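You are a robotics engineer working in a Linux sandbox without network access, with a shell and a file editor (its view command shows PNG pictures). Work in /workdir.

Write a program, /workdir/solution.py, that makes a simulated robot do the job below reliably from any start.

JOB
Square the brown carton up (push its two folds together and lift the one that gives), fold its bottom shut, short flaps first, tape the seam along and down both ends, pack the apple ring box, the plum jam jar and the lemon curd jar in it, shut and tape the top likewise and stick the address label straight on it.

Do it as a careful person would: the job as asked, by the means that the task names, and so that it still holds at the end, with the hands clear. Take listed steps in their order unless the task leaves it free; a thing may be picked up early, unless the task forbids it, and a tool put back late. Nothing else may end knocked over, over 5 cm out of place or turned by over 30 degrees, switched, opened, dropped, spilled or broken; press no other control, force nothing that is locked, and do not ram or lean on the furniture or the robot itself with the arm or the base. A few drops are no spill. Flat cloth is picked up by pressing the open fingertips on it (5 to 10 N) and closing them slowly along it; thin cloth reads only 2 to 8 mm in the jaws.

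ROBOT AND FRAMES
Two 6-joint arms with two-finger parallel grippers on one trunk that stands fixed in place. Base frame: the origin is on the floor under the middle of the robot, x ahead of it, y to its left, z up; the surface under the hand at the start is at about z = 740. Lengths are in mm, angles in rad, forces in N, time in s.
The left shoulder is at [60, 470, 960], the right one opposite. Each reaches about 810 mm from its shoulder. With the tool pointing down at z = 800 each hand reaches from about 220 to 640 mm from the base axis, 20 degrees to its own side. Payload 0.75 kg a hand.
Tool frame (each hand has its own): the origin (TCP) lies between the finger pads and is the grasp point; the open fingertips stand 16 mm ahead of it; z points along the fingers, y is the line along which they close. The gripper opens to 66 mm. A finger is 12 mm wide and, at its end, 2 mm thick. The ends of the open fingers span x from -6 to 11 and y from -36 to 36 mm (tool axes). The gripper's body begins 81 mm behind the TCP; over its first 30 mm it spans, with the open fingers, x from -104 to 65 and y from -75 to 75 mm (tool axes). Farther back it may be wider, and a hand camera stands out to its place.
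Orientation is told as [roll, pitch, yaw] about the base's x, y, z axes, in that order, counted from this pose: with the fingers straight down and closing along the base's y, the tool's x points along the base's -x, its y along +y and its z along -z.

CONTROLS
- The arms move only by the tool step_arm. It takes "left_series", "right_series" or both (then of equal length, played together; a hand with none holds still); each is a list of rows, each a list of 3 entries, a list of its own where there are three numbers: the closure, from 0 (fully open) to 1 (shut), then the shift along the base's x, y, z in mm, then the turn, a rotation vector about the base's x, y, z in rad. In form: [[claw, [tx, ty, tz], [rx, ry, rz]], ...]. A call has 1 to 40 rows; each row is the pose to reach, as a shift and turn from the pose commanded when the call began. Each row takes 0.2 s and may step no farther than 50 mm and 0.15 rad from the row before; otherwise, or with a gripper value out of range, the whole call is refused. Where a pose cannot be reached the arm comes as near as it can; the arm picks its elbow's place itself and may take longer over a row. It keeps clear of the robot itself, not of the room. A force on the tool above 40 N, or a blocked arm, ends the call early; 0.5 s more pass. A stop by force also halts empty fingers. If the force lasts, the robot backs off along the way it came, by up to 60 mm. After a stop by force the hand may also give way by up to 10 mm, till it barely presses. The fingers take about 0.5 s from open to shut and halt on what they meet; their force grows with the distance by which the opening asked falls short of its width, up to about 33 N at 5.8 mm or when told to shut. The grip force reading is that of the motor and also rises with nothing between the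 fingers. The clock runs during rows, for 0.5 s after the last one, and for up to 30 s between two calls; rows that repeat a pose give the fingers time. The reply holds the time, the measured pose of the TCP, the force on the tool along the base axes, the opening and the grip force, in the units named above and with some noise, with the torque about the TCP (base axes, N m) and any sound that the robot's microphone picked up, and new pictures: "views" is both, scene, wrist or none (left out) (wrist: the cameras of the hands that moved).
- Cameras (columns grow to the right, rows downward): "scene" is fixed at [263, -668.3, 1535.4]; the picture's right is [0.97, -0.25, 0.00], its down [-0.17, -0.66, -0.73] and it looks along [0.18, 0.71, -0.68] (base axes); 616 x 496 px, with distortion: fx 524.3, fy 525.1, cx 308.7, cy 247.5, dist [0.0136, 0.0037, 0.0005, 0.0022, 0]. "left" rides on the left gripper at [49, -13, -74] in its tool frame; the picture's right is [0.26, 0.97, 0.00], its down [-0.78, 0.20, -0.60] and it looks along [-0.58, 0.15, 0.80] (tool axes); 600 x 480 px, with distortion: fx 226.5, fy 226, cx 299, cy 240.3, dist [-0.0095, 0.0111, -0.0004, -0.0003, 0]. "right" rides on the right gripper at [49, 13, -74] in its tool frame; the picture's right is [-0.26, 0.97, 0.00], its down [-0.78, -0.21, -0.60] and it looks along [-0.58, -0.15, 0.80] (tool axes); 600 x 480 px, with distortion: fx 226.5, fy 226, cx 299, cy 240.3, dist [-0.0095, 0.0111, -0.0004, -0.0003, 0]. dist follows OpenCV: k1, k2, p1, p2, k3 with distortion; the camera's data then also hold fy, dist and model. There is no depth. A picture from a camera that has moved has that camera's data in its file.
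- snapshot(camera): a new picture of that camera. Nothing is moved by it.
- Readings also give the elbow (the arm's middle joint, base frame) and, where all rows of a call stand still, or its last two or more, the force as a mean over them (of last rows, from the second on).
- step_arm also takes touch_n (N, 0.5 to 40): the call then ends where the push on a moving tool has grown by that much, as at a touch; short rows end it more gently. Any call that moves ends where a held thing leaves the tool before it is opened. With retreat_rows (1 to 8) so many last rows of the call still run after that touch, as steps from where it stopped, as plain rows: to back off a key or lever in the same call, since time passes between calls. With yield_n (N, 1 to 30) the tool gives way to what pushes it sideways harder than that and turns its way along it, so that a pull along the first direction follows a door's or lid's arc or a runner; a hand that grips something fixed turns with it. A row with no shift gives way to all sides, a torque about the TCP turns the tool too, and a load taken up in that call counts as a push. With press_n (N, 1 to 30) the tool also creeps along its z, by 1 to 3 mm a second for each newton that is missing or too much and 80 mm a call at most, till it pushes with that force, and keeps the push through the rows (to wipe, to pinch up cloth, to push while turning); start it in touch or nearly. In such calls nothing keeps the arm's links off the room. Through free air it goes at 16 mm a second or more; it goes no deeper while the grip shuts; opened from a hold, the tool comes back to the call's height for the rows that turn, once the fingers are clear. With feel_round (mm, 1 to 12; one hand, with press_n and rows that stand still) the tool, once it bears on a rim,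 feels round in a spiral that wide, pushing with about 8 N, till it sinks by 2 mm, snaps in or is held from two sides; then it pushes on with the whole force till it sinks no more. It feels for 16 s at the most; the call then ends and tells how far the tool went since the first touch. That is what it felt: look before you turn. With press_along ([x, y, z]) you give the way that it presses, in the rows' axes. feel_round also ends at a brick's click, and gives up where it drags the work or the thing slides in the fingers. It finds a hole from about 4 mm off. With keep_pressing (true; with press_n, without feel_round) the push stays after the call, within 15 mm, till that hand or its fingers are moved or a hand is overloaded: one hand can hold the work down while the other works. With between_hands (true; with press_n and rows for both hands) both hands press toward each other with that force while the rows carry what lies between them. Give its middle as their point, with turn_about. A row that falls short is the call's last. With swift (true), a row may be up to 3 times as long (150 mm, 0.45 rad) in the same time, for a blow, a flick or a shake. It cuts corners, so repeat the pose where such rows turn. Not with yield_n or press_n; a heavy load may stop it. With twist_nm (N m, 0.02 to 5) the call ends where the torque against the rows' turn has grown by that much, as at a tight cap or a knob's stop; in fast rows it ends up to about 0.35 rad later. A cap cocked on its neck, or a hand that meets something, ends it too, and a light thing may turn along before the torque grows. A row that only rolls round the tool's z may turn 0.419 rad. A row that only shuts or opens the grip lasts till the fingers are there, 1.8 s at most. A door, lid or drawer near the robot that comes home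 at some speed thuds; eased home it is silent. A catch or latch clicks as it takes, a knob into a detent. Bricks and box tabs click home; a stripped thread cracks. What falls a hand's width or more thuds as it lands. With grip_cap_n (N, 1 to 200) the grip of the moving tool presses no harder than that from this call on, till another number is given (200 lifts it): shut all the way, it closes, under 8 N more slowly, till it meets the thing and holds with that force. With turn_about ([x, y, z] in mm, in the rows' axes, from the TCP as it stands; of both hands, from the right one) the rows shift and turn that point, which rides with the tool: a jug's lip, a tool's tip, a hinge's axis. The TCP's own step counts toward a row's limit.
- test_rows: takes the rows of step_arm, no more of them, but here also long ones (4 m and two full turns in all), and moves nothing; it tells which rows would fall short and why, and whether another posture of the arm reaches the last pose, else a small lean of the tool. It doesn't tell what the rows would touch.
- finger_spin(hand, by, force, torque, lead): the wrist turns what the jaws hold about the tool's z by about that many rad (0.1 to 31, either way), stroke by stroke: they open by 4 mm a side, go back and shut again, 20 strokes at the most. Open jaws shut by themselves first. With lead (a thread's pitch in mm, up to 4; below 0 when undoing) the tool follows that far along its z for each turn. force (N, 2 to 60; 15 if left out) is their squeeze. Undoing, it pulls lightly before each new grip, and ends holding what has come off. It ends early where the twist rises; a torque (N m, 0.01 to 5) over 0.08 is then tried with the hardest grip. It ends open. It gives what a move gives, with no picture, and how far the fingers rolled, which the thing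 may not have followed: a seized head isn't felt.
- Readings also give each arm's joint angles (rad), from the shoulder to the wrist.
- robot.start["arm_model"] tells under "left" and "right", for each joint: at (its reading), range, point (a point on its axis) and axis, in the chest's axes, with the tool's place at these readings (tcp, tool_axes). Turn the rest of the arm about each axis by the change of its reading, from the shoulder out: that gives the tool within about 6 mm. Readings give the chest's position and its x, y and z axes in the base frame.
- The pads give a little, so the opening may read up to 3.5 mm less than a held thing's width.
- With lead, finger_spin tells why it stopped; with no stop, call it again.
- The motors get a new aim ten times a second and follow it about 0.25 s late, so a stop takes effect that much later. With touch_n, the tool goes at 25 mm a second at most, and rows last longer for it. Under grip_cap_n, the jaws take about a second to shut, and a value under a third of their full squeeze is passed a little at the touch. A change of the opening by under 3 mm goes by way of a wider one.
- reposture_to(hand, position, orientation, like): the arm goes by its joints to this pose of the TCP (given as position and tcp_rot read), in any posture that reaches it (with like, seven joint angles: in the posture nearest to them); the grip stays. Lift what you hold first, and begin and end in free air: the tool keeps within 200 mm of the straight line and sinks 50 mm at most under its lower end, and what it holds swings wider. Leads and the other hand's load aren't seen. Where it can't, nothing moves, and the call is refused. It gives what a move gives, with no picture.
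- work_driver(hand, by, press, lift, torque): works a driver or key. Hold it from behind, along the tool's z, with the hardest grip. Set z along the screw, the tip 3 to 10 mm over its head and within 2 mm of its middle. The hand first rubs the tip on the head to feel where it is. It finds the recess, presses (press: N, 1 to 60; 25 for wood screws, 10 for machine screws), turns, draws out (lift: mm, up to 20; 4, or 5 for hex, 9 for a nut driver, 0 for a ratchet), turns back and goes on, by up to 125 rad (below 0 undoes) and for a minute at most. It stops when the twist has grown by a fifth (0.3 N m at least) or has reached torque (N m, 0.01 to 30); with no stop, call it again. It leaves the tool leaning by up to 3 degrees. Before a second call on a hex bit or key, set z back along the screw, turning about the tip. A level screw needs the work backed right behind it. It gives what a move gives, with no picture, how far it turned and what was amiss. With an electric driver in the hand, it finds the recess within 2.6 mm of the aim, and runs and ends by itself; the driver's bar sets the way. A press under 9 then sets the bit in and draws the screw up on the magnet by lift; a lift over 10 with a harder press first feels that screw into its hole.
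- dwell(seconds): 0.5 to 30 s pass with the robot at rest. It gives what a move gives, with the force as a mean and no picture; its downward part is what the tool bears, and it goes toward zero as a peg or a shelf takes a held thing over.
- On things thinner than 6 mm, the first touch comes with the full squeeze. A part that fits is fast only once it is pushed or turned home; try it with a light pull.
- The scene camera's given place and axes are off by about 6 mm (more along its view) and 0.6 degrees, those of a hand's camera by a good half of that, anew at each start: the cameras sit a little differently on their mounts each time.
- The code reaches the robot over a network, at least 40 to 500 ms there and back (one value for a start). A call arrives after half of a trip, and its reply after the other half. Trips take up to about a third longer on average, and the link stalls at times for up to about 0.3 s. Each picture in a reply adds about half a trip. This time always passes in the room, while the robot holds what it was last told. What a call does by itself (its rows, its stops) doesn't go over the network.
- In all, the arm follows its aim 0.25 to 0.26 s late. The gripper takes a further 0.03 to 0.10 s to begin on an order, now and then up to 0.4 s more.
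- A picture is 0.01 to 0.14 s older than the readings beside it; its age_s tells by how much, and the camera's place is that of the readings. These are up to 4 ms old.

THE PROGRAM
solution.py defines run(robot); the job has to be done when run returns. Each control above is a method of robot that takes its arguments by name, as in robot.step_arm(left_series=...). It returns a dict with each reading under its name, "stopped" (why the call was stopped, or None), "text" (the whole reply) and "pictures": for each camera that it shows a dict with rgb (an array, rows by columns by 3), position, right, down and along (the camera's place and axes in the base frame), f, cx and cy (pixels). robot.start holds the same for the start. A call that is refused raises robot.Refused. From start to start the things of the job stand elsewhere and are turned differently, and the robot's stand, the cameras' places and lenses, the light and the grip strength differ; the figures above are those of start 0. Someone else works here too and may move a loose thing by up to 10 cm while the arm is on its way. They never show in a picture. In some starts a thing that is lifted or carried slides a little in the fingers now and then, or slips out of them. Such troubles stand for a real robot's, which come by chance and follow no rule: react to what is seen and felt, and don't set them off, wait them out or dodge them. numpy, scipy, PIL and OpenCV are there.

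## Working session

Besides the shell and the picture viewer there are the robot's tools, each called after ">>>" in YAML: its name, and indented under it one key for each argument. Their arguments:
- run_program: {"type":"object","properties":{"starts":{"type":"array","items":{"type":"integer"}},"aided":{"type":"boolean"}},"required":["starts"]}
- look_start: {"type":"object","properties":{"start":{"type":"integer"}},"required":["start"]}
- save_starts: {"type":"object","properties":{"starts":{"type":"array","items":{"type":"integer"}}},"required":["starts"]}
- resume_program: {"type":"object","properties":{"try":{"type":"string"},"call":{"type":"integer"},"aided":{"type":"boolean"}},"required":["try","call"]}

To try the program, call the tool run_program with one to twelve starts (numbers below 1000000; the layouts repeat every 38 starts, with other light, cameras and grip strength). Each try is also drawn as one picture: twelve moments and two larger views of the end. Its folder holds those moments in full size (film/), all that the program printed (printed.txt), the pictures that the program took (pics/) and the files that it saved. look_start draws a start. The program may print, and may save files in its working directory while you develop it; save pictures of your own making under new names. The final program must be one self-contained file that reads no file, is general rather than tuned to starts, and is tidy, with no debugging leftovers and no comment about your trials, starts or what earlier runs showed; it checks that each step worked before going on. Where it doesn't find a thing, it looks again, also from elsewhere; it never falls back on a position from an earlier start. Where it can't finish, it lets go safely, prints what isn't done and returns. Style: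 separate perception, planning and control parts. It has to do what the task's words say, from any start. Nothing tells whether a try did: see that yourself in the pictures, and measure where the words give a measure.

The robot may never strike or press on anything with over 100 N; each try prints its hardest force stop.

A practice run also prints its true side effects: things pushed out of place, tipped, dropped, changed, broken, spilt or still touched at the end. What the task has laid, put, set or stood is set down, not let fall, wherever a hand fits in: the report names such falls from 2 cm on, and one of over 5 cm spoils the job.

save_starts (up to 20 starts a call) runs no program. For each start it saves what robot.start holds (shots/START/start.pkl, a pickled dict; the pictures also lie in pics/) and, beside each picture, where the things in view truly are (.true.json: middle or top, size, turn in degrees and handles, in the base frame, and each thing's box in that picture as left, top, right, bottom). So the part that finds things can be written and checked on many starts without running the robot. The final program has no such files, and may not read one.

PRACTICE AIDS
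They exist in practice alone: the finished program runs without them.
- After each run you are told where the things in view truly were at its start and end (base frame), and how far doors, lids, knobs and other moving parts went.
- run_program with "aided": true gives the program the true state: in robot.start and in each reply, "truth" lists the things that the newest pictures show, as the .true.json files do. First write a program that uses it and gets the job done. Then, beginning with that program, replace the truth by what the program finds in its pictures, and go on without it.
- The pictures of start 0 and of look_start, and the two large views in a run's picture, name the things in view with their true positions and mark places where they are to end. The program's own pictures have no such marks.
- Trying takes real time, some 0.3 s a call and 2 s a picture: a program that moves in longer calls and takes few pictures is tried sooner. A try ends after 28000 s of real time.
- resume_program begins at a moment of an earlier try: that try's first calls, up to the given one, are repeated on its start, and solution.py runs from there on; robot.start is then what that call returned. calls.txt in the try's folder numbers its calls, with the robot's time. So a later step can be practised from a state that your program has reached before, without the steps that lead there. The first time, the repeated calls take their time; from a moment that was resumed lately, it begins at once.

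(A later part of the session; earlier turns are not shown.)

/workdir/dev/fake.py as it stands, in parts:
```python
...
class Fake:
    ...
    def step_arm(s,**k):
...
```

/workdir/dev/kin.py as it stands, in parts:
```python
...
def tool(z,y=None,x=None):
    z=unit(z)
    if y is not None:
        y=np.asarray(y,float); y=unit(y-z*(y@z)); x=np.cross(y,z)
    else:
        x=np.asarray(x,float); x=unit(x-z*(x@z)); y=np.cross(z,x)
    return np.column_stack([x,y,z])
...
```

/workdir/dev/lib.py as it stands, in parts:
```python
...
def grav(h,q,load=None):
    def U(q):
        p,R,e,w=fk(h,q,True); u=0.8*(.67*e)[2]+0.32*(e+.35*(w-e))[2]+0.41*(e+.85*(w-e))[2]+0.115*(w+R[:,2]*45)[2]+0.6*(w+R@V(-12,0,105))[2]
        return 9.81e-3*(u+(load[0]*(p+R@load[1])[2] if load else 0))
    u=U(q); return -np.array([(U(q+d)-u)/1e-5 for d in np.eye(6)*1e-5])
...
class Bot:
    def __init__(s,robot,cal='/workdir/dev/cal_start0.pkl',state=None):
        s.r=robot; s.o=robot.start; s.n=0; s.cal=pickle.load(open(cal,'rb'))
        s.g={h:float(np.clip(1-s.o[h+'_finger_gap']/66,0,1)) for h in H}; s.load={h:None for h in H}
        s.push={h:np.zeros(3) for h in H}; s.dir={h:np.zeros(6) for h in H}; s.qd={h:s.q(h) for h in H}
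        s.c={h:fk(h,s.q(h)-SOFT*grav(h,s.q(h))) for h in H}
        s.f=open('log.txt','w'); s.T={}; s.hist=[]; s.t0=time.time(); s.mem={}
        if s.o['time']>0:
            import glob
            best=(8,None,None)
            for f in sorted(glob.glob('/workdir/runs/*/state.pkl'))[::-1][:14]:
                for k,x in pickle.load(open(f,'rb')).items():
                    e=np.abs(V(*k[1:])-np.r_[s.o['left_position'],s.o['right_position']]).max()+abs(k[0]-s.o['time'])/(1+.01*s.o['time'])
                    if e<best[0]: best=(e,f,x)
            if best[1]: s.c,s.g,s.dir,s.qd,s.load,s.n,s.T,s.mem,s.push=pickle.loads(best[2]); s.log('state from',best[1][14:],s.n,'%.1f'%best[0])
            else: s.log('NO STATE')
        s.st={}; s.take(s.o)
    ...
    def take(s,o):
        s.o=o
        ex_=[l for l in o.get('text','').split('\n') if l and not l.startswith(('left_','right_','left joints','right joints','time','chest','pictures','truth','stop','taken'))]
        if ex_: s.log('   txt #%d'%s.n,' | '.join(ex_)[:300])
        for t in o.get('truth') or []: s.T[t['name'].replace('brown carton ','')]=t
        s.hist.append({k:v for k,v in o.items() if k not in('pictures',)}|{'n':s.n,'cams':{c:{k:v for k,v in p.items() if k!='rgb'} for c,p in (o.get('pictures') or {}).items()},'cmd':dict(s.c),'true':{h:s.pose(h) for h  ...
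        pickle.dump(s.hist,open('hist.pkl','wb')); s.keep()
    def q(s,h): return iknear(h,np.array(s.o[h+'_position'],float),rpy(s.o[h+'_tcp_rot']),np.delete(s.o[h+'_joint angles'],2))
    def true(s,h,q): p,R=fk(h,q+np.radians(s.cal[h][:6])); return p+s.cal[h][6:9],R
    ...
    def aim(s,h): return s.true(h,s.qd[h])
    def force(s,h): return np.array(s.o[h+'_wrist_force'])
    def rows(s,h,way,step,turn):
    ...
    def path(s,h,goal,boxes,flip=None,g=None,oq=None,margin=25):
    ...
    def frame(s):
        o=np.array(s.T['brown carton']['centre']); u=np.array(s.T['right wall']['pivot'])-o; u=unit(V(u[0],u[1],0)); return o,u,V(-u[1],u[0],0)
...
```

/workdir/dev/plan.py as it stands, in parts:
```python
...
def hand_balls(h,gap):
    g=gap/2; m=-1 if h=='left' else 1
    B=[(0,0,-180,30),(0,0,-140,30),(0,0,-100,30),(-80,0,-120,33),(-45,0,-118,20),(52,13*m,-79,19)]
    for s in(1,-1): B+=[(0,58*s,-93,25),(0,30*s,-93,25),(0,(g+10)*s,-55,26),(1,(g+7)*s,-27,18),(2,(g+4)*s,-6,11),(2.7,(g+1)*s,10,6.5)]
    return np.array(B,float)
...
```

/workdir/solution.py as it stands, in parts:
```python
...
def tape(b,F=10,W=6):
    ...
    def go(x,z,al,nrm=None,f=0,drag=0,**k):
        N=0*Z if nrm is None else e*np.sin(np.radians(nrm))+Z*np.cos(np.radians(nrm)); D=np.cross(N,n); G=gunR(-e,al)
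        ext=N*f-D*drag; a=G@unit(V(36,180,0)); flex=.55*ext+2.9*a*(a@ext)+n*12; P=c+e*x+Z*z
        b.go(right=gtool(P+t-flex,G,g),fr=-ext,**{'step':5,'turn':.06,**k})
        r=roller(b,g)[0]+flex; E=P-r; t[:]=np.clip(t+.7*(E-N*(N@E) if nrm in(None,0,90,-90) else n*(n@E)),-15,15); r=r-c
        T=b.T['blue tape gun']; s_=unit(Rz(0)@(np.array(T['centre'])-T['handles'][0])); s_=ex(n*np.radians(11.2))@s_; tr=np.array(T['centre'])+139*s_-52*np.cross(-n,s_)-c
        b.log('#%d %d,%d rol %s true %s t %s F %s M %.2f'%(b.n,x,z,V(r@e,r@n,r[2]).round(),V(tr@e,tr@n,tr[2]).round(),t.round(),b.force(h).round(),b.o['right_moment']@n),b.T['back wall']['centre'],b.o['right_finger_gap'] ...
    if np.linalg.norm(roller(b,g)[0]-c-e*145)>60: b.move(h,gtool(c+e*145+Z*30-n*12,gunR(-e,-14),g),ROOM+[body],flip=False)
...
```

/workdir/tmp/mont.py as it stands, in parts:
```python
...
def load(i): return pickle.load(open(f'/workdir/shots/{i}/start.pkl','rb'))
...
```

```bash
mkdir -p /workdir/src; cd /workdir/src
cat > 0_geometry.py <<'E'
"""Erect a carton, tape its bottom, pack it, tape its top and label it.

Parts: geometry, perception (what is where), planning (poses and routes),
control (talking to the robot) and the job's steps.  Lengths are in mm,
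forces in N and angles in degrees, except joint angles, which are in rad.
"""
import itertools
from collections import namedtuple

import cv2
import numpy as np
from scipy.ndimage import map_coordinates
from scipy.optimize import least_squares
from scipy.spatial.transform import Rotation


class Trouble(Exception):
    """A step did not work."""


class Unreachable(Trouble):
    """The arm cannot get there."""


class Stopped(Trouble):
    """The robot ended a move early."""


# =============================================================================
# Geometry
# =============================================================================

LEFT, RIGHT = HANDS = ("left", "right")
X, Y, Z = np.eye(3)
ZERO = np.zeros(3)
FLAT = X + Y
DOWN = np.diag([-1.0, 1.0, -1.0])
FINGERTIP = np.array([2.75, 0.0, 16.0])    # middle of the fingers' ends, tool frame
TABLE, MAT = 740.0, 742.0

Pose = namedtuple("Pose", "p R")
Box = namedtuple("Box", "centre half R")


def vec(*numbers):
    return np.array(numbers, float)


def unit(v):
    return np.asarray(v, float) / np.linalg.norm(v)


def norm(v):
    return float(np.linalg.norm(v))


def sin(degrees):
    return np.sin(np.radians(degrees))


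def cos(degrees):
    return np.cos(np.radians(degrees))


def spin(vector):
    """Matrix of a rotation vector."""
    return cv2.Rodrigues(np.asarray(vector, float).reshape(3, 1).copy())[0]


def spin_of(R):
    """Rotation vector of a matrix."""
    return Rotation.from_matrix(R).as_rotvec()


def turn(axis, degrees):
    return spin(axis * np.radians(degrees))


def heading(degrees):
    return vec(cos(degrees), sin(degrees), 0)


def azimuth(v):
    return float(np.degrees(np.arctan2(v[1], v[0])))


def wrapped(degrees, period=360):
    return (degrees + period / 2) % period - period / 2


def level(p, z):
    """The point at height z above or below p."""
    return vec(p[0], p[1], z)


def lean(toward, tilt):
    """Tool axes with the fingers down, tilted toward a heading and closing across it."""
    z, y = toward * sin(tilt) - Z * cos(tilt), np.cross(Z, toward)
    return np.column_stack([np.cross(y, z), y, z])


def tip(p, R):
    """Pose that puts the end of the tool's axis at p."""
    return Pose(p - R[:, 2] * FINGERTIP[2], R)


def moved(pose, shift):
    return Pose(pose.p + shift, pose.R)


def between(a, b, share):
    return Pose(a.p + (b.p - a.p) * share, spin(spin_of(b.R @ a.R.T) * share) @ a.R)


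def box(centre, size, yaw=0):
    return Box(np.asarray(centre, float), vec(*size) / 2, turn(Z, yaw))


def slab(x0, x1, y0, y1, top):
    return box(vec(x0 + x1, y0 + y1, top) / 2, (x1 - x0, y1 - y0, top))


def about(axis, angle):
    """Rotation about y (axis 1) or z (axis 2), for one angle or an array of them."""
    i, j = (0, 1) if axis == 2 else (2, 0)
    R = np.zeros(np.shape(angle) + (3, 3))
    R[..., axis, axis] = 1
    R[..., i, i] = R[..., j, j] = np.cos(angle)
    R[..., j, i] = np.sin(angle)
    R[..., i, j] = -R[..., j, i]
    return R


class Chain:
    """Kinematics of one arm: joint readings to the tool's pose and back."""

    LOW = vec(-3.054, -1.815, 0.035, -3.054, -1.833, -3.054)
    HIGH = vec(3.054, 1.222, 3.107, 3.054, 2.199, 3.054)
    UPPER_ARM, FOREARM, HAND = vec(60, 0, 300), 300.0, 200.0

    def __init__(self, hand, offsets=np.zeros(6), shift=ZERO):
        self.sign = -1 if hand == LEFT else 1
        self.offsets = offsets
        self.shoulder = vec(60, -470 * self.sign, 960) + shift

    def links(self, q):
        """Elbow, wrist, tool centre and tool axes, for one posture or an array of them."""
        q = np.moveaxis(q + self.offsets, -1, 0)
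        upper = about(2, self.sign * q[0]) @ about(1, q[1])
        fore = upper @ about(1, q[2])
        R = fore @ about(2, self.sign * q[3]) @ about(1, q[4]) @ about(2, self.sign * q[5])
        elbow = self.shoulder + upper @ self.UPPER_ARM
        wrist = elbow + fore[..., 2] * self.FOREARM
        return elbow, wrist, wrist + R[..., 2] * self.HAND, R

    def pose(self, q):
        return Pose(*self.links(q)[2:])

    def solve(self, pose, flipped):
        """Joint readings for a pose with the wrist bent one way or the other, or None."""
        w = pose.p - pose.R[:, 2] * self.HAND - self.shoulder
        upper, crook = norm(self.UPPER_ARM), np.arctan2(self.UPPER_ARM[0], self.UPPER_ARM[2])
        cosine = (w @ w - upper ** 2 - self.FOREARM ** 2) / (2 * upper * self.FOREARM)
        if abs(cosine) > 1:
            return None
        bend, waist = np.arccos(cosine), np.arctan2(w[1], w[0])
        shoulder = (np.arctan2(np.hypot(w[0], w[1]), w[2]) - crook
                    - np.arctan2(self.FOREARM * np.sin(bend), upper + self.FOREARM * cosine))
        M = (about(2, waist) @ about(1, shoulder + bend + crook)).T @ pose.R
        roll, twist = np.arctan2(M[1, 2], M[0, 2]), np.arctan2(M[2, 1], -M[2, 0])
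        pitch = np.arccos(np.clip(M[2, 2], -1, 1))
        if flipped:
            roll, pitch, twist = roll + np.pi, -pitch, twist + np.pi
        q = vec(self.sign * waist, shoulder, bend + crook, self.sign * roll, pitch, self.sign * twist)
        return wrapped(q - self.offsets, 2 * np.pi)

    def nearest(self, pose, near):
        found = [q for q in (self.solve(pose, False), self.solve(pose, True)) if q is not None]
        return min(found, key=lambda q: np.abs(q - near).sum(), default=None)

    def room(self, q):
        """How far a posture is from the nearest joint limit."""
        return -1.0 if q is None else float(min((q - self.LOW).min(), (self.HIGH - q).min()))

    def balls(self, q, hand_balls):
        """Middles and radii of balls that cover the arm and its hand."""
        elbow, wrist, p, R = self.links(np.atleast_2d(q))
        k = np.linspace(0, 1, 7)[:, None]
        middles = np.concatenate([self.shoulder + k[3:6] * (elbow - self.shoulder)[:, None],
                                  elbow[:, None] + k * (wrist - elbow)[:, None],
                                  p[:, None] + hand_balls[:, :3] @ R.transpose(0, 2, 1)], axis=1)
        return middles, np.r_[np.full(10, 38.0), hand_balls[:, 3]]


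def gripper_balls(hand, gap):
    """Balls (x, y, z, radius; tool frame) that cover a gripper and its cameras."""
    half = gap / 2
    balls = [(0, 0, -180, 30), (0, 0, -140, 30), (0, 0, -100, 30), (-80, 0, -120, 33),
             (-45, 0, -118, 20), (52, -13 if hand == LEFT else 13, -79, 19)]
    for s in (1, -1):
        balls += [(0, 58 * s, -93, 25), (0, 30 * s, -93, 25), (0, (half + 10) * s, -55, 26),
                  (1, (half + 7) * s, -27, 18), (2, (half + 4) * s, -6, 11),
                  (2.7, (half + 1) * s, 10, 6.5)]
    return np.array(balls, float)


def distances(points, solid):
    """Signed distances of points from a box."""
    out = np.abs((points - solid.centre) @ solid.R) - solid.half
    return np.linalg.norm(np.maximum(out, 0), axis=-1) + np.minimum(out.max(axis=-1), 0)
E
cat > 3_route.py <<'E'


# =============================================================================
# Planning: routes
# =============================================================================

REACH = vec(500, 450, 350, 200, 200, 110)    # mm of hand travel for a rad of each joint
STRAIGHT_WRIST = 0.22                        # nearer to a straight wrist, poses are shunned
PLATFORM = slab(-300, 195, -600, 600, 835)


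class Space:
    """Clearance of one arm's postures from boxes and from the other arm."""

    def __init__(self, chain, hand_balls, boxes, other=None):
        self.chain, self.hand_balls, self.boxes, self.other = chain, hand_balls, boxes, other

    def clearance(self, postures):
        middles, radii = self.chain.balls(postures, self.hand_balls)
        clear = np.full(len(middles), 999.0)
        for solid in self.boxes:
            clear = np.minimum(clear, (distances(middles, solid) - radii).min(axis=1))
        if self.other is not None:
            apart = np.linalg.norm(middles[:, :, None] - self.other[0], axis=3)
            clear = np.minimum(clear, (apart - radii[:, None] - self.other[1] - 10).min(axis=(1, 2)))
        return clear

    def route(self, start, end, margin):
        """Postures to pass; the margin tapers off toward ends that have less."""
        at_ends = np.minimum(self.clearance(np.array([start, end])) - 1, margin)

        def free(a, b):
            line = np.linspace(a, b, 2 + int(length([a, b]) / 12))
            needed = [c + 0.12 * np.linalg.norm((line - q) * REACH, axis=1)
                      for c, q in zip(at_ends, (start, end))]
            return (self.clearance(line) >= np.minimum(margin, np.minimum(*needed))).all()

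        if free(start, end):
            return [end]
        random = np.random.default_rng(0)
        for spread in (50, 100, 160, 240, 300):
            shares = random.choice([0, 0, 0.25, 0.5, 0.75, 1, 1], (160, 1))
            vias = start + (end - start) * shares + random.normal(size=(160, 6)) * spread / REACH
            vias = [q for q, c in zip(vias, self.clearance(vias))
                    if c > margin and self.chain.room(q) > 0.15 and abs(q[4]) > STRAIGHT_WRIST
                    and (q[4] * start[4] > 0 or q[4] * end[4] > 0)]
            ways = [[start, a, b, end] for a, b in itertools.product(
                [q for q in vias if free(start, q)], [q for q in vias if free(q, end)])]
            for way in sorted(ways, key=length)[:120]:
                if np.count_nonzero(np.diff(np.sign([q[4] for q in way]))) < 2 and free(*way[1:3]):
                    return way[2:] if way[1] is way[2] else way[1:]
        raise Unreachable("no free route")


def length(postures):
    return sum(norm((a - b) * REACH) for a, b in zip(postures, postures[1:]))


def trace(chain, poses, flipped, step=25):
    """Postures along straight lines through poses, or None if the arm cannot follow them."""
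    line = poses[:1]
    for a, b in zip(poses, poses[1:]):
        count = 1 + int(max(norm(b.p - a.p), 150 * norm(spin_of(b.R @ a.R.T))) / step)
        line += [between(a, b, (i + 1) / count) for i in range(count)]
    postures = []
    for pose in line:
        q = chain.solve(pose, flipped)
        if (chain.room(q) < 0.05 or abs(q[4]) < STRAIGHT_WRIST
                or (postures and np.abs(q - postures[-1]).max() > 1)):
            return None
        postures.append(q)
    return np.array(postures)
E
cat > 5_control.py <<'E'


# =============================================================================
# Control
# =============================================================================

FRICTION = np.radians(vec(0.08, 0.66, 0.40, 0.18, 0.20, 0.15))   # by which each joint trails
SOFTNESS = np.radians(vec(0.95, 0.17, 0.12, 0.70, 0.60, 2.00))   # rad for a N m at each joint
OPENING = 66.0

Row = namedtuple("Row", "command closure goal way push")


class Arm:
    """One arm: where it is, where it was sent, and what it carries and presses with."""

    def __init__(self, body, hand, reply):
        self.body, self.hand = body, hand
        self.nominal = self.chain = Chain(hand)
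        self.mount = np.zeros(6)
        self.let_go()
        self.read(reply)
        self.closure = float(np.clip(1 - self.gap / OPENING, 0, 1))
        self.start_over()

    def read(self, reply):
        def reading(name):
            return np.array(reply[f"{self.hand}_{name}"], float)

        self.read_pose = Pose(reading("position"),
                              Rotation.from_euler("xyz", reading("tcp_rot")).as_matrix() @ DOWN)
        coarse = np.delete(reading("joint angles"), 2)
        fine = self.nominal.nearest(self.read_pose, coarse)
        self.q = fine if fine is not None and np.abs(fine - coarse).max() < 0.05 else coarse
        self.force, self.gap = reading("wrist_force"), float(reading("finger_gap"))

    def start_over(self):
        """Take the present posture as the one that was asked for."""
        self.goal, self.way, self.push, self.trim = self.q, np.zeros(6), ZERO, ZERO
        self.aim, self.command = self.pose, self.command_for(self.q, self.way, ZERO)
        self.astray = True

    def calibrate(self, errors):
        self.chain, self.mount = Chain(self.hand, errors[:6], errors[6:9]), errors[9:]
        self.aim = self.chain.pose(self.goal)

    def carry(self, mass, centre, balls=(), point=FINGERTIP[2] * Z):
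        """Note a load (kg), its covering balls and the point that presses; tool frame."""
        self.load, self.held, self.point = (mass, centre), np.reshape(balls, (-1, 4)), point

    def let_go(self):
        self.carry(0.0, ZERO)

    @property
    def pose(self):
        return self.chain.pose(self.q)

    @property
    def flipped(self):
        return bool(self.goal[4] < 0)

    def miss(self):
        """From where the pressing point is to where it should be."""
        pose = self.pose
        return self.aim.p - pose.p + (self.aim.R - pose.R) @ self.point

    def shape(self, closure=None):
        gap = self.gap if closure is None else OPENING * (1 - closure)
        return np.vstack([gripper_balls(self.hand, gap), self.held])

    def balls(self):
        middles, radii = self.chain.balls(self.q, self.shape())
        return middles[0], radii

    def command_for(self, q, way, push):
        """Pose to command so that the soft joints come to rest at q while pressing with push."""
        elbow, wrist, p, R = self.nominal.links(q + np.vstack([np.zeros(6), np.eye(6) * 1e-5]))
        moment = (0.97 * elbow + 0.46 * wrist + 0.115 * (wrist + R[..., 2] * 45)
                  + 0.6 * (wrist + R @ vec(-12, 0, 105)) + self.load[0] * (p + R @ self.load[1])
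                  - 0.165 * elbow)
        work = 9.81 * moment[:, 2] + (p + R @ self.point) @ push
        torque = (work[1:] - work[0]) / 1e-5 / 1000
        return self.nominal.pose(q + FRICTION * way + SOFTNESS * torque)

    def go(self, *poses, push=None, closure=None, **options):
        """Move along straight lines; see Body.go."""
        return self.body.go({self.hand: list(poses)}, {self.hand: push}, {self.hand: closure}, **options)

    def shift(self, *shifts, **options):
        return self.go(*[moved(self.aim, d) for d in shifts], **options)

    def grip(self, closure, hold=4, **options):
        return self.go(self.aim, closure=closure, hold=hold, **options)

    def settle(self, tolerance=0.7, rounds=2):
        """Trim away what the model of the joints has missed."""
        for _ in range(rounds):
            if np.abs(self.miss()).max() > tolerance:
                self.trim = np.clip(self.trim + self.miss(), -20, 20)
                self.go(self.aim)


class Body:
    """Both arms and the link to the robot."""

    def __init__(self, robot):
        self.robot, self.reply = robot, robot.start
        self.arms = {hand: Arm(self, hand, robot.start) for hand in HANDS}
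        self.scene_errors = np.zeros(6)

    def take(self, reply):
        self.reply = reply
        for arm in self.arms.values():
            arm.read(reply)

    def other(self, arm):
        return self.arms[LEFT if arm.hand == RIGHT else RIGHT]

    def view_of(self, name, picture):
        blockers = [np.column_stack(arm.balls()) for arm in self.arms.values()]
        view = View(name, picture, np.vstack(blockers), self.arms.get(name))
        if name in self.arms:
            chain = self.arms[name].chain
            return view.corrected(np.r_[chain.offsets, chain.shoulder - Chain(name).shoulder,
                                        self.arms[name].mount])
        return view.corrected(self.scene_errors)

    def views(self):
        return [self.view_of(name, picture) for name, picture in self.reply["pictures"].items()]

    def snapshot(self, name):
        self.take({**self.reply, **self.robot.snapshot(camera=name)})
        return self.view_of(name, self.reply["pictures"][name])

    def go(self, poses, pushes=None, closures=None, step=30, least=1, hold=1, learn=None, most=25):
        """Move hands along straight lines through their poses, in step with each other.

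        The pushes are reached at the end and then stay.  With learn, a mask over
        the base's axes, what is missed at the end is added to the later moves.
        """
        goals = {hand: [] for hand in poses}
        for targets in itertools.zip_longest(*poses.values()):
            legs = {}
            for hand, target in zip(poses, targets):
                arm = self.arms[hand]
                start = arm.chain.pose(goals[hand][-1] if goals[hand] else arm.goal)
                legs[hand] = start, start if target is None else moved(target, arm.trim)
            far = max(max(norm(b.p - a.p) / step, norm(spin_of(b.R @ a.R.T)) / min(0.1, step / 80))
                      for a, b in legs.values())
            count = max(int(np.ceil(far - 1e-6)), least, 1)
            for (hand, (a, b)), i in itertools.product(legs.items(), range(count)):
                arm, pose = self.arms[hand], between(a, b, (i + 1) / count)
                q = arm.chain.solve(pose, arm.flipped)
                if arm.chain.room(q) < 0 or np.abs(q - (goals[hand] or [arm.goal])[-1]).max() > 1:
                    raise Unreachable(f"the {hand} hand cannot get to {pose.p.round()}")
                goals[hand].append(q)
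        self.play(goals, pushes or {}, closures or {}, hold)
        for hand in poses:
            arm = self.arms[hand]
            arm.aim = poses[hand][-1]
            if learn is not None:
                arm.trim = np.clip(arm.trim + 0.8 * learn * arm.miss(), -most, most)

    def play(self, goals, pushes, closures, hold):
        """Send each hand through its list of postures."""
        rows = {}
        for hand, postures in goals.items():
            arm = self.arms[hand]
            push = arm.push if pushes.get(hand) is None else pushes[hand]
            closure = arm.closure if closures.get(hand) is None else closures[hand]
            rows[hand] = [Row(arm.command, arm.closure, arm.goal, arm.way, arm.push)]
            for i, q in enumerate(postures + postures[-1:] * hold):
                share, last = min(1, (i + 1) / len(postures)), rows[hand][-1]
                way = np.clip(last.way + (q - last.goal) / np.radians(0.12), -1, 1)
                force = arm.push + (push - arm.push) * share
                rows[hand].append(Row(arm.command_for(q, way, force),
                                      arm.closure + (closure - arm.closure) * share, q, way, force))
        steps, i = list(zip(*rows.values())), 1
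        while i < len(steps):
            pairs = list(zip(steps[i - 1], steps[i]))
            if any(norm(b.command.p - a.command.p) > 48
                   or norm(spin_of(b.command.R @ a.command.R.T)) > 0.145 for a, b in pairs):
                steps.insert(i, [b._replace(command=between(a.command, b.command, 0.5)) for a, b in pairs])
            else:
                i += 1
        for i in range(1, len(steps), 40):
            self.send(dict(zip(rows, zip(*steps[i:i + 40]))))

    def send(self, rows):
        series = {}
        for hand, part in rows.items():
            p, R = self.arms[hand].command
            series[hand + "_series"] = [[float(np.clip(row.closure, 0, 1)), (row.command.p - p).tolist(),
                                         spin_of(row.command.R @ R.T).tolist()] for row in part]
        self.take(self.robot.step_arm(**series))
        for hand, part in rows.items():
            arm = self.arms[hand]
            arm.command, arm.closure, arm.goal, arm.way, arm.push = part[-1]
            if self.reply["stopped"] or f"{hand} hand out of reach" in self.reply["text"]:
                arm.start_over()
        if self.reply["stopped"]:
            raise Stopped(self.reply["stopped"])

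    def space(self, arm, boxes, closure=None):
        return Space(arm.chain, arm.shape(closure), [PLATFORM] + boxes, self.other(arm).balls())

    def travel(self, arm, pose, boxes, flipped=None, closure=None, margin=25):
        """Go to a pose by a free route, with the wrist bent as it is unless told otherwise."""
        for bent in (arm.flipped, not arm.flipped) if flipped is None else (flipped,):
            end = arm.chain.solve(pose, bent)
            if arm.chain.room(end) > 0:
                break
        else:
            raise Unreachable(f"the {arm.hand} hand cannot get to {pose.p.round()}")
        route = self.space(arm, boxes, closure).route(arm.goal, end, margin)
        pending, last = [], arm.goal
        for q in route:
            if q[4] * last[4] < 0:
                middle, reach = last[4] / (last[4] - q[4]), 0.25 / abs(last[4] - q[4])
                self.swing(arm, pending + [last + (q - last) * max(0, middle - reach)], closure)
                self.bend_over(arm, last + (q - last) * min(1, middle + reach))
                pending = []
            pending.append(q)
            last = q
        self.swing(arm, pending, closure)
        if np.abs(arm.q - end).max() > 0.2:
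            arm.start_over()
            raise Stopped(f"the {arm.hand} arm did not follow its route")
        if arm.astray:
            arm.command, arm.astray = arm.command_for(arm.q, arm.way, ZERO), False
            self.swing(arm, [end], closure)
        arm.aim, arm.trim = pose, ZERO

    def swing(self, arm, postures, closure=None):
        """Move the joints evenly from one posture to the next."""
        goals = [arm.goal]
        for q in postures:
            line = np.linspace(goals[-1], q, 40)
            _, _, p, _ = arm.chain.links(line)
            far = np.linalg.norm(np.diff(p, axis=0), axis=1).max() * 39
            count = max(far / 36, np.abs(q - goals[-1]).max() / 0.12, norm((q - goals[-1])[3:]) / 0.14)
            goals += list(np.linspace(goals[-1], q, int(count) + 2)[1:])
        self.play({arm.hand: goals[1:]}, {arm.hand: ZERO}, {arm.hand: closure}, 1)

    def bend_over(self, arm, q):
        """Pass the straight wrist, which rows of poses cannot be trusted to do."""
        command = arm.command_for(q, np.zeros(6), ZERO)
        try:
            self.take(self.robot.reposture_to(
                hand=arm.hand, position=command.p.tolist(), like=np.insert(q, 2, 0).tolist(),
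                orientation=Rotation.from_matrix(command.R @ DOWN).as_euler("xyz").tolist()))
            arm.command, arm.goal, arm.way, arm.astray = command, q, np.zeros(6), False
        except self.robot.Refused:
            self.swing(arm, [q])
        if np.abs(arm.q - q).max() > 0.3:
            arm.start_over()
            raise Stopped(f"the {arm.hand} wrist did not bend over")
E
cat > 1_view.py <<'E'


# =============================================================================
# Perception: pictures and calibration
# =============================================================================

def sample(image, uv):
    return map_coordinates(image, [uv[..., 1], uv[..., 0]], order=1, mode="nearest")


class View:
    """A picture, the camera that took it and the balls that cover the arms."""

    def __init__(self, name, picture, blockers, arm=None):
        self.name, self.rgb, self.blockers = name, np.asarray(picture["rgb"]), blockers
        self.K = np.array([[picture["f"], 0, picture["cx"]],
                           [0, picture.get("fy", picture["f"]), picture["cy"]], [0, 0, 1]])
        self.distortion = np.array(picture.get("dist", np.zeros(5)), float)
        u, _, vt = np.linalg.svd(np.column_stack([picture[k] for k in ("right", "down", "along")]))
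        self.p, self.R = self.given = Pose(np.array(picture["position"], float), u @ vt)
        if arm:
            p, R = arm.read_pose
            self.q, self.given = arm.q, Pose((self.p - p) @ R, R.T @ self.R)

    def corrected(self, errors):
        """Place the camera, given the errors of its mount and, before them, of its arm."""
        p, R = self.given.p + errors[-6:-3], spin(errors[-3:]) @ self.given.R
        if self.name in HANDS:
            self.tool = Chain(self.name, errors[:6], errors[6:9]).pose(self.q)
            p, R = self.tool.p + self.tool.R @ p, self.tool.R @ R
        self.p, self.R = p, R
        return self

    def project(self, points):
        local = (points - self.p) @ self.R
        depth = np.maximum(local[..., 2], 1e-3)
        x, y = local[..., 0] / depth, local[..., 1] / depth
        r2 = np.minimum(x * x + y * y, 4)
        k1, k2, p1, p2, k3 = self.distortion
        gain = 1 + r2 * (k1 + r2 * (k2 + r2 * k3))
        u = x * gain + 2 * p1 * x * y + p2 * (r2 + 2 * x * x)
        v = y * gain + 2 * p2 * x * y + p1 * (r2 + 2 * y * y)
        return np.stack([self.K[0, 0] * u + self.K[0, 2], self.K[1, 1] * v + self.K[1, 2]], axis=-1)

    def rays(self, uv):
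        """Directions of pixels in the camera's own axes."""
        xy = cv2.undistortPoints(np.array(uv, float).reshape(-1, 1, 2), self.K, self.distortion)[:, 0]
        return np.column_stack([xy, np.ones(len(xy))])

    def on_plane(self, rays, z):
        d = rays @ self.R.T
        return self.p + d * ((z - self.p[2]) / np.minimum(d[:, 2], -1e-3))[:, None]

    def inside(self, uv, border=2):
        return ((uv > border) & (uv < np.array(self.rgb.shape[1::-1]) - 1 - border)).all(axis=-1)

    def greenness(self):
        rgb = self.rgb.astype(np.float32)
        return (rgb[..., 1] - rgb[..., 0]) / (rgb.sum(axis=2) + 10)
E
cat > ../dev/build.sh <<'E'
#!/bin/bash
# build.sh            -> final solution.py
# build.sh dev [exp]  -> with harness (and an experiment that overrides run)
cd /workdir; cat src/[0-9]*.py > tmp/sol.py
if [ "$1" = dev ]; then cat tmp/sol.py dev/hook.py ${2:+dev/$2.py} > solution.py; cat tmp/sol.py dev/hook.py > tmp/sold.py; else cp tmp/sol.py solution.py; fi
python3 -m py_compile solution.py
E
chmod +x ../dev/build.sh
cat > ../dev/hook.py <<'E'


# ---------------------------------------------------------------- dev harness
import pickle,time,os,glob,copyreg
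np.set_printoptions(precision=1,suppress=True,linewidth=200)
_LOG=[None]
def log(*a):
    if _LOG[0] is None: _LOG[0]=open('log.txt','w')
    print(*a,file=_LOG[0],flush=True)
class Spy:
    def __init__(s,r):
        s.r=r; s.start=r.start; s.Refused=r.Refused; s.n=0; s.T={}; s.seen=set(); s.o=r.start; s.see(r.start)
    def see(s,o):
        if o.get('truth'): s.seen=set()
        for t in o.get('truth') or []: k=t['name'].replace('brown carton ',''); s.T[k]=t; s.seen.add(k)
        x=[l for l in o.get('text','').split('\n') if l and not l.startswith(('left_','right_','left joints','right joints','time','chest','pictures','truth','taken','stopped: None'))]
        if x and s.n: log('   txt #%d'%s.n,' | '.join(x)[:200])
        s.o={**s.o,**o}
    def __getattr__(s,k):
        if k.startswith('__'): raise AttributeError(k)
        f=getattr(s.r,k)
        def call(**a):
            try: o=f(**a)
            except s.Refused as e: log('   REFUSED',k,str(e)[:100]); raise
            s.n+=1; s.see(o); return o
        return call
def _pack(v):
    d=dict(v.__dict__); d['rgb']=cv2.imencode('.jpg',v.rgb[...,::-1],[1,98,cv2.IMWRITE_JPEG_SAMPLING_FACTOR,cv2.IMWRITE_JPEG_SAMPLING_FACTOR_444])[1]
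    return {k:(tuple(x) if isinstance(x,Pose) else x) for k,x in d.items() if k!='cache'}
def unpack(d):
    v=View.__new__(View); v.__dict__.update(d); v.rgb=cv2.imdecode(d['rgb'],1)[...,::-1].copy(); v.given=Pose(*d['given']); v.cache={}
    if 'tool' in d: v.tool=Pose(*d['tool'])
    return v
E
cat > ../dev/x1.py <<'E'
def run(robot):
    r=Spy(robot); b=Body(r); room=[slab(0,900,-900,600,830),slab(620,900,-400,100,1005)]; rng=np.random.default_rng(1)
    b.travel(b.arms[RIGHT],Pose(vec(330,-450,1050),DOWN),room); a=b.arms[LEFT]
    for k in range(14):
        while True:
            q=np.radians(vec(rng.uniform(0,70),rng.uniform(-10,40),rng.uniform(80,135),rng.uniform(-100,100),14,rng.uniform(-120,120))); q2=q*vec(1,1,1,1,-1,1)
            if b.space(a,room).clearance(np.array([q,q2])).min()>40: break
        if a.flipped: q,q2=q2,q
        if k%2: q2=q2+np.radians(vec(5,3,-4,10,0,-12))
        b.travel(a,a.chain.pose(q),room,a.flipped); e=a.miss()
        if k<8: b.swing(a,[q2]); how='rows'
        else:
            try: b.bend_over(a,q2); how='jump'
            except Trouble as x: how='fail'
        log(how,np.degrees(q).round(),'miss',e,'err',np.degrees(a.q-q2).round(),r.o['time'])
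        if np.abs(a.q-q2).max()>.2: a.start_over()
E
cd /workdir; dev/build.sh dev x1; python3 - <<'E'
import sys; sys.path[:0]=['/workdir/tmp','/workdir/dev']
import sold,lib,pickle,numpy as np
from sold import *
for s in (0,6,23):
    o=pickle.load(open(f'shots/{s}/start.pkl','rb'))
    for h in HANDS:
        a=Arm(None,h,o); q=a.q; c=lib.fk(h,q+lib.SOFT*(lib.torque(h,q,vec(3,4,5))-lib.grav(h,q))); d=a.command_for(q,np.zeros(6),vec(3,4,5))
        print(a.pose.p-a.read_pose.p,np.degrees(q-np.delete(o[h+'_joint angles'],2)),d.p-c[0],o['chest position'])
E
```

```text
[0. 0. 0.] [ 0.1 -0.1  0.1 -0.  -0.   0.1] [ 0. -0. -0.] [-0.1, 0.1, 960.0]
[-0.  0.  0.] [ 0.1 -0.1 -0.1 -0.1  0.1  0.1] [ 0.  0. -0.] [-0.1, 0.1, 960.0]
[ 0.  0. -0.] [-0.1 -0.1  0.1 -0.  -0.   0. ] [-0. -0. -0.] [0.0, 0.0, 959.9]
[0. 0. 0.] [ 0.  -0.1  0.1 -0.  -0.1  0. ] [ 0.  0. -0.] [0.0, 0.0, 959.9]
[0. 0. 0.] [-0.  -0.1  0.   0.   0.1  0. ] [-0. -0. -0.] [-0.2, -0.0, 960.0]
[-0.  0.  0.] [-0.  -0.2  0.1  0.   0.  -0.1] [-0. -0. -0.] [-0.2, -0.0, 960.0]
```

>>> run_program:
  starts: [0,1,2,3]

```text
start 0: the program ran to its end; ended at 121 s after 33 calls; force stops 0; side effects: none; picture: runs/055_start0/film.png
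truly, at the start (base frame, mm): brown carton middle [465.0, -14.0, 744.0], turned -89.0 degrees; apple ring box middle [408.0, 199.0, 771.0], turned 111.0 degrees; brown carton inside top [422.0, -15.0, 825.0], turned -89.0 degrees; plum jam jar middle [296.0, 109.0, 775.0], turned 28.0 degrees; lemon curd jar middle [309.0, 197.0, 775.0], turned 20.0 degrees; address label middle [569.0, 248.0, 815.0], turned -124.0 degrees; brown carton left bottom flap middle [379.0, 9.0, 750.0], turned to 0.0 degrees (shut 90.0, open 0.0); brown carton front bottom flap middle [376.0, -16.0, 744.0], turned to 0.0 degrees (shut 90.0, open 0.0); brown carton back bottom flap middle [379.0, -176.0, 753.0], turned to 0.0 degrees (shut 90.0, open 0.0); brown carton left wall middle [464.0, 11.0, 750.0], turned to 2.0 degrees (shut 90.0, open 0.0); brown carton right bottom flap middle [383.0, -201.0, 747.0], turned to -0.0 degrees (shut 90.0, open 0.0); brown carton back wall middle [467.0, -174.0, 753.0], turned to 178.0 degrees (shut 90.0, open 0.0); brown carton right wall middle [468.0, -199.0, 747.0], turned to 2.0 degrees (shut 90.0, open 0.0); brown carton left top flap middle [549.0, 13.0, 750.0], turned to 0.0 degrees (shut 90.0, open 0.0); brown carton front top flap middle [553.0, -12.0, 744.0], turned to 0.0 degrees (shut 90.0, open 0.0); brown carton back top flap middle [556.0, -172.0, 753.0], turned to 0.0 degrees (shut 90.0, open 0.0)
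truly, at the end (base frame, mm): brown carton middle [465.0, -14.0, 744.0], turned -89.0 degrees; apple ring box middle [408.0, 199.0, 771.0], turned 111.0 degrees; brown carton inside top [422.0, -15.0, 825.0], turned -89.0 degrees; plum jam jar middle [296.0, 109.0, 775.0], turned 28.0 degrees; lemon curd jar middle [309.0, 197.0, 775.0], turned 20.0 degrees; address label middle [569.0, 248.0, 815.0], turned -124.0 degrees; blue tape gun middle [487.0, -477.0, 769.0], turned 19.0 degrees; brown carton right bottom flap middle [383.0, -201.0, 747.0], turned to -0.0 degrees (shut 90.0, open 0.0); brown carton back bottom flap middle [379.0, -176.0, 753.0], turned to 0.0 degrees (shut 90.0, open 0.0); brown carton right wall middle [468.0, -199.0, 747.0], turned to 2.0 degrees (shut 90.0, open 0.0); brown carton back wall middle [467.0, -174.0, 753.0], turned to 178.0 degrees (shut 90.0, open 0.0)
truly, parts that move: brown carton left bottom flap turns from 90 (shut) to 0 (open) degrees: 0 at the start, 0 to 0 on the way, 0 at the end; brown carton front bottom flap turns from 90 (shut) to 0 (open) degrees: 0 at the start, 0 to 0 on the way, 0 at the end; brown carton back bottom flap turns from 90 (shut) to 0 (open) degrees: 0 at the start, 0 to 0 on the way, 0 at the end; brown carton left wall turns from 90 (shut) to 0 (open) degrees: 2 at the start, 2 to 2 on the way, 2 at the end; brown carton right bottom flap turns from 90 (shut) to 0 (open) degrees: -0 at the start, -0 to -0 on the way, -0 at the end; brown carton back wall turns from 90 (shut) to 0 (open) degrees: 178 at the start, 178 to 178 on the way, 178 at the end; brown carton right wall turns from 90 (shut) to 0 (open) degrees: 2 at the start, 2 to 2 on the way, 2 at the end; brown carton left top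 flap turns from 90 (shut) to 0 (open) degrees: 0 at the start, 0 to 0 on the way, 0 at the end

start 1: the program ran to its end; ended at 115 s after 33 calls; force stops 0; side effects: none; picture: runs/055_start1/film.png
truly, at the start (base frame, mm): brown carton middle [386.0, -99.0, 744.0], turned -94.0 degrees; apple ring box middle [561.0, 125.0, 771.0], turned 14.0 degrees; brown carton inside top [344.0, -97.0, 825.0], turned -94.0 degrees; plum jam jar middle [293.0, 258.0, 775.0], turned 118.0 degrees; lemon curd jar middle [355.0, 160.0, 775.0], turned -49.0 degrees; address label middle [497.0, 257.0, 815.0], turned -89.0 degrees; brown carton left bottom flap middle [303.0, -69.0, 750.0], turned to 0.0 degrees (shut 90.0, open 0.0); brown carton front bottom flap middle [297.0, -94.0, 744.0], turned to 0.0 degrees (shut 90.0, open 0.0); brown carton left wall middle [387.0, -74.0, 750.0], turned to 2.0 degrees (shut 90.0, open 0.0); brown carton back bottom flap middle [287.0, -253.0, 753.0], turned to 0.0 degrees (shut 90.0, open 0.0); brown carton left top flap middle [472.0, -79.0, 750.0], turned to 0.0 degrees (shut 90.0, open 0.0); brown carton front top flap middle [475.0, -105.0, 744.0], turned to 0.0 degrees (shut 90.0, open 0.0); brown carton back wall middle [376.0, -259.0, 753.0], turned to 178.0 degrees (shut 90.0, open 0.0); brown carton right bottom flap middle [289.0, -278.0, 747.0], turned to -0.0 degrees (shut 90.0, open 0.0); label feeder middle [523.0, 258.0, 777.0], turned -89.0 degrees; brown carton right wall middle [374.0, -284.0, 747.0], turned to 2.0 degrees (shut 90.0, open 0.0)
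truly, at the end (base frame, mm): brown carton middle [386.0, -99.0, 744.0], turned -94.0 degrees; apple ring box middle [561.0, 125.0, 771.0], turned 14.0 degrees; brown carton inside top [344.0, -97.0, 825.0], turned -94.0 degrees; plum jam jar middle [293.0, 258.0, 775.0], turned 118.0 degrees; lemon curd jar middle [355.0, 160.0, 775.0], turned -49.0 degrees; address label middle [497.0, 257.0, 815.0], turned -89.0 degrees; blue tape gun middle [459.0, -487.0, 769.0], turned -1.0 degrees; brown carton right wall middle [374.0, -284.0, 747.0], turned to 2.0 degrees (shut 90.0, open 0.0); brown carton right bottom flap middle [289.0, -278.0, 747.0], turned to -0.0 degrees (shut 90.0, open 0.0); brown carton back wall middle [376.0, -259.0, 753.0], turned to 178.0 degrees (shut 90.0, open 0.0); brown carton back bottom flap middle [287.0, -253.0, 753.0], turned to 0.0 degrees (shut 90.0, open 0.0); brown carton right top flap middle [459.0, -289.0, 747.0], turned to -0.0 degrees (shut 90.0, open 0.0); brown carton back top flap middle [464.0, -264.0, 753.0], turned to 0.0 degrees (shut 90.0, open 0.0); yellow t-shirt middle [421.0, -774.0, 770.0]
truly, parts that move: brown carton left bottom flap turns from 90 (shut) to 0 (open) degrees: 0 at the start, 0 to 0 on the way, 0 at the end; brown carton front bottom flap turns from 90 (shut) to 0 (open) degrees: 0 at the start, 0 to 0 on the way, 0 at the end; brown carton left wall turns from 90 (shut) to 0 (open) degrees: 2 at the start, 2 to 2 on the way, 2 at the end; brown carton back bottom flap turns from 90 (shut) to 0 (open) degrees: 0 at the start, 0 to 0 on the way, 0 at the end; brown carton left top flap turns from 90 (shut) to 0 (open) degrees: 0 at the start, 0 to 0 on the way, 0 at the end; brown carton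 front top flap turns from 90 (shut) to 0 (open) degrees: 0 at the start, 0 to 0 on the way, 0 at the end; brown carton back wall turns from 90 (shut) to 0 (open) degrees: 178 at the start, 178 to 178 on the way, 178 at the end; brown carton right bottom flap turns from 90 (shut) to 0 (open) degrees: -0 at the start, -0 to -0 on the way, -0 at the end

start 2: the program ran to its end; ended at 115 s after 34 calls; force stops 0; side effects: none; picture: runs/055_start2/film.png
truly, at the start (base frame, mm): brown carton middle [467.0, -153.0, 744.0], turned -106.0 degrees; apple ring box middle [487.0, 88.0, 771.0], turned -7.0 degrees; brown carton inside top [426.0, -141.0, 825.0], turned -106.0 degrees; plum jam jar middle [327.0, 144.0, 775.0], turned 47.0 degrees; lemon curd jar middle [599.0, 82.0, 775.0], turned -172.0 degrees; address label middle [511.0, 201.0, 815.0], turned -94.0 degrees; brown carton left bottom flap middle [392.0, -105.0, 750.0], turned to 0.0 degrees (shut 90.0, open 0.0); brown carton front bottom flap middle [381.0, -128.0, 744.0], turned to 0.0 degrees (shut 90.0, open 0.0); brown carton left wall middle [474.0, -129.0, 750.0], turned to 2.0 degrees (shut 90.0, open 0.0); brown carton back bottom flap middle [337.0, -282.0, 753.0], turned to 0.0 degrees (shut 90.0, open 0.0); brown carton back wall middle [423.0, -306.0, 753.0], turned to 178.0 degrees (shut 90.0, open 0.0); label feeder middle [537.0, 199.0, 777.0], turned -94.0 degrees; brown carton left top flap middle [555.0, -152.0, 750.0], turned to 0.0 degrees (shut 90.0, open 0.0); brown carton front top flap middle [552.0, -177.0, 744.0], turned to 0.0 degrees (shut 90.0, open 0.0); brown carton back top flap middle [508.0, -331.0, 753.0], turned to 0.0 degrees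 (shut 90.0, open 0.0)
truly, at the end (base frame, mm): brown carton middle [467.0, -153.0, 744.0], turned -106.0 degrees; apple ring box middle [487.0, 88.0, 771.0], turned -7.0 degrees; brown carton inside top [426.0, -141.0, 825.0], turned -106.0 degrees; plum jam jar middle [327.0, 144.0, 775.0], turned 47.0 degrees; lemon curd jar middle [599.0, 82.0, 775.0], turned -172.0 degrees; address label middle [511.0, 201.0, 815.0], turned -94.0 degrees; brown carton right bottom flap middle [334.0, -307.0, 747.0], turned to -0.0 degrees (shut 90.0, open 0.0); brown carton right wall middle [416.0, -331.0, 747.0], turned to 2.0 degrees (shut 90.0, open 0.0); brown carton back bottom flap middle [337.0, -282.0, 753.0], turned to 0.0 degrees (shut 90.0, open 0.0); brown carton back wall middle [423.0, -306.0, 753.0], turned to 178.0 degrees (shut 90.0, open 0.0); blue tape gun middle [518.0, -544.0, 769.0], turned 12.0 degrees; brown carton back top flap middle [508.0, -331.0, 753.0], turned to 0.0 degrees (shut 90.0, open 0.0)
truly, parts that move: brown carton left bottom flap turns from 90 (shut) to 0 (open) degrees: 0 at the start, 0 to 0 on the way, 0 at the end; brown carton front bottom flap turns from 90 (shut) to 0 (open) degrees: 0 at the start, 0 to 0 on the way, 0 at the end; brown carton left wall turns from 90 (shut) to 0 (open) degrees: 2 at the start, 2 to 2 on the way, 2 at the end; brown carton back bottom flap turns from 90 (shut) to 0 (open) degrees: 0 at the start, 0 to 0 on the way, 0 at the end; brown carton back wall turns from 90 (shut) to 0 (open) degrees: 178 at the start, 178 to 178 on the way, 178 at the end; brown carton left top flap turns from 90 (shut) to 0 (open) degrees: 0 at the start, 0 to 0 on the way, 0 at the end; brown carton front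 top flap turns from 90 (shut) to 0 (open) degrees: 0 at the start, 0 to 0 on the way, 0 at the end; brown carton back top flap turns from 90 (shut) to 0 (open) degrees: 0 at the start, 0 to 0 on the way, 0 at the end

start 3: the program ran to its end; ended at 117 s after 35 calls; force stops 0; side effects: none; picture: runs/055_start3/film.png
truly, at the start (base frame, mm): brown carton middle [410.0, -145.0, 744.0], turned -77.0 degrees; apple ring box middle [453.0, 57.0, 771.0], turned 2.0 degrees; brown carton inside top [369.0, -154.0, 825.0], turned -77.0 degrees; plum jam jar middle [325.0, 125.0, 775.0], turned 28.0 degrees; lemon curd jar middle [421.0, 177.0, 775.0], turned -145.0 degrees; address label middle [546.0, 197.0, 815.0], turned -96.0 degrees; brown carton left bottom flap middle [321.0, -139.0, 750.0], turned to 0.0 degrees (shut 90.0, open 0.0); brown carton left wall middle [404.0, -120.0, 750.0], turned to 2.0 degrees (shut 90.0, open 0.0); brown carton front bottom flap middle [323.0, -164.0, 744.0], turned to 0.0 degrees (shut 90.0, open 0.0); label feeder middle [572.0, 194.0, 777.0], turned -96.0 degrees; brown carton left top flap middle [487.0, -101.0, 750.0], turned to 0.0 degrees (shut 90.0, open 0.0); brown carton front top flap middle [496.0, -125.0, 744.0], turned to 0.0 degrees (shut 90.0, open 0.0); brown carton back bottom flap middle [359.0, -320.0, 753.0], turned to 0.0 degrees (shut 90.0, open 0.0); brown carton back wall middle [445.0, -301.0, 753.0], turned to 178.0 degrees (shut 90.0, open 0.0); brown carton back top flap middle [532.0, -281.0, 753.0], turned to 0.0 degrees (shut 90.0, open 0.0)
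truly, at the end (base frame, mm): brown carton middle [410.0, -145.0, 744.0], turned -77.0 degrees; apple ring box middle [453.0, 57.0, 771.0], turned 2.0 degrees; brown carton inside top [369.0, -154.0, 825.0], turned -77.0 degrees; plum jam jar middle [325.0, 125.0, 775.0], turned 28.0 degrees; lemon curd jar middle [421.0, 177.0, 775.0], turned -145.0 degrees; address label middle [546.0, 197.0, 815.0], turned -96.0 degrees; brown carton back bottom flap middle [359.0, -320.0, 753.0], turned to 0.0 degrees (shut 90.0, open 0.0); brown carton back wall middle [445.0, -301.0, 753.0], turned to 178.0 degrees (shut 90.0, open 0.0); blue tape gun middle [512.0, -546.0, 769.0], turned 2.0 degrees; brown carton back top flap middle [532.0, -281.0, 753.0], turned to 0.0 degrees (shut 90.0, open 0.0); brown carton front bottom flap middle [323.0, -164.0, 744.0], turned to 0.0 degrees (shut 90.0, open 0.0); brown carton left bottom flap middle [321.0, -139.0, 750.0], turned to 0.0 degrees (shut 90.0, open 0.0)
truly, parts that move: brown carton left bottom flap turns from 90 (shut) to 0 (open) degrees: 0 at the start, 0 to 0 on the way, 0 at the end; brown carton left wall turns from 90 (shut) to 0 (open) degrees: 2 at the start, 2 to 2 on the way, 2 at the end; brown carton front bottom flap turns from 90 (shut) to 0 (open) degrees: 0 at the start, 0 to 0 on the way, 0 at the end; brown carton left top flap turns from 90 (shut) to 0 (open) degrees: 0 at the start, 0 to 0 on the way, 0 at the end; brown carton front top flap turns from 90 (shut) to 0 (open) degrees: 0 at the start, 0 to 0 on the way, 0 at the end; brown carton back bottom flap turns from 90 (shut) to 0 (open) degrees: 0 at the start, 0 to 0 on the way, 0 at the end; brown carton back wall turns from 90 (shut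) to 0 (open) degrees: 178 at the start, 178 to 178 on the way, 178 at the end; brown carton back top flap turns from 90 (shut) to 0 (open) degrees: 0 at the start, 0 to 0 on the way, 0 at the end
```

```bash
cd /workdir; ls -ld --time-style=full-iso runs/055*/log.txt runs/055*/solution.py runs/055*/film.png | cut -c30-; cat runs/055_start0/log.txt | cut -c1-200; grep -c REFUSED runs/055*/log.txt
```

```text
720 1970-01-01 00:00:00.000000000 +0000 runs/055_start0/film.png
310 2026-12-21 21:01:09.370838452 +0000 runs/055_start0/log.txt
986 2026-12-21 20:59:25.115352221 +0000 runs/055_start0/solution.py
570 1970-01-01 00:00:00.000000000 +0000 runs/055_start1/film.png
310 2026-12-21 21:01:05.479049821 +0000 runs/055_start1/log.txt
986 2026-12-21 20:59:25.513365196 +0000 runs/055_start1/solution.py
710 1970-01-01 00:00:00.000000000 +0000 runs/055_start2/film.png
476 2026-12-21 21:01:07.082507213 +0000 runs/055_start2/log.txt
986 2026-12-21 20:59:27.564046288 +0000 runs/055_start2/solution.py
972 1970-01-01 00:00:00.000000000 +0000 runs/055_start3/film.png
645 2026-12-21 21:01:08.114766556 +0000 runs/055_start3/log.txt
986 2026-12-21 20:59:27.653311470 +0000 runs/055_start3/solution.py
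rows [ 53.  17.  98.  58.  14. -47.] miss [-0.7 -0.4  2.1] err [ 0.  0.  0. -1. -0.  1.] 13.1
rows [ 32.  -3. 102. -59. -14. -57.] miss [ 3.1  2.3 -1.3] err [ 0. -0.  0.  1. -0. -1.] 19.6
rows [ 53.   4. 107.  96.  14. 111.] miss [0.4 0.5 0.3] err [ 0.  0.  0. -0.  0.  0.] 35.2
rows [ 51.  17.  95. -68. -14. 113.] miss [ 2.   1.9 -2.2] err [-0. -0.  0.  0. -0. -0.] 42.9
rows [ 36.  -4. 114.  55.  14.  27.] miss [0.7 0.7 0.3] err [ 0. -0.  0. -1. -0.  1.] 49.3
rows [  64.   -8.  109.   -8.  -14. -105.] miss [ 1.4 -0.1 -1.5] err [ 0.  0.  0.  0. -0. -0.] 61.0
rows [ 48.  29.  91.  60.  14. -74.] miss [-0.   1.1 -3.2] err [ 0. -0. -0. -1.  0.  1.] 68.0
rows [ 19. -10. 116.  44. -14.  81.] miss [ 0.8  0.7 -1. ] err [ 0.  0.  0.  1. -1. -1.] 75.6
jump [ 20.   1. 115.  61.  14. 111.] miss [1.3 0.6 0.9] err [ 0. -0.  0.  1.  0. -1.] 79.7
jump [ 46.   2. 122. -58. -14.  80.] miss [1.3 0.5 2.5] err [-0. -1.  1.  1. -1. -1.] 89.6
jump [ 48.  -1. 102. -99.  14. -57.] miss [ 1.3  0.6 -0.5] err [ 0. -0.  0. -0.  0.  0.] 99.7
jump [ 29.  -5. 115. -24. -14.  54.] miss [ 1.1  0.3 -0.2] err [-0. -1.  0.  1. -0. -1.] 109.0
jump [ 24.  17.  91.  99.  14. -62.] miss [ 0.2 -1.1 -1.3] err [-0. -0. -0. -0.  1.  1.] 115.5
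jump [ 18.  -6.  94.  53. -14.  47.] miss [0.6 0.8 0.7] err [-0. -1.  0.  0. -0. -0.] 121.2
runs/055_start0/log.txt:0
runs/055_start1/log.txt:0
runs/055_start2/log.txt:0
runs/055_start3/log.txt:0
```

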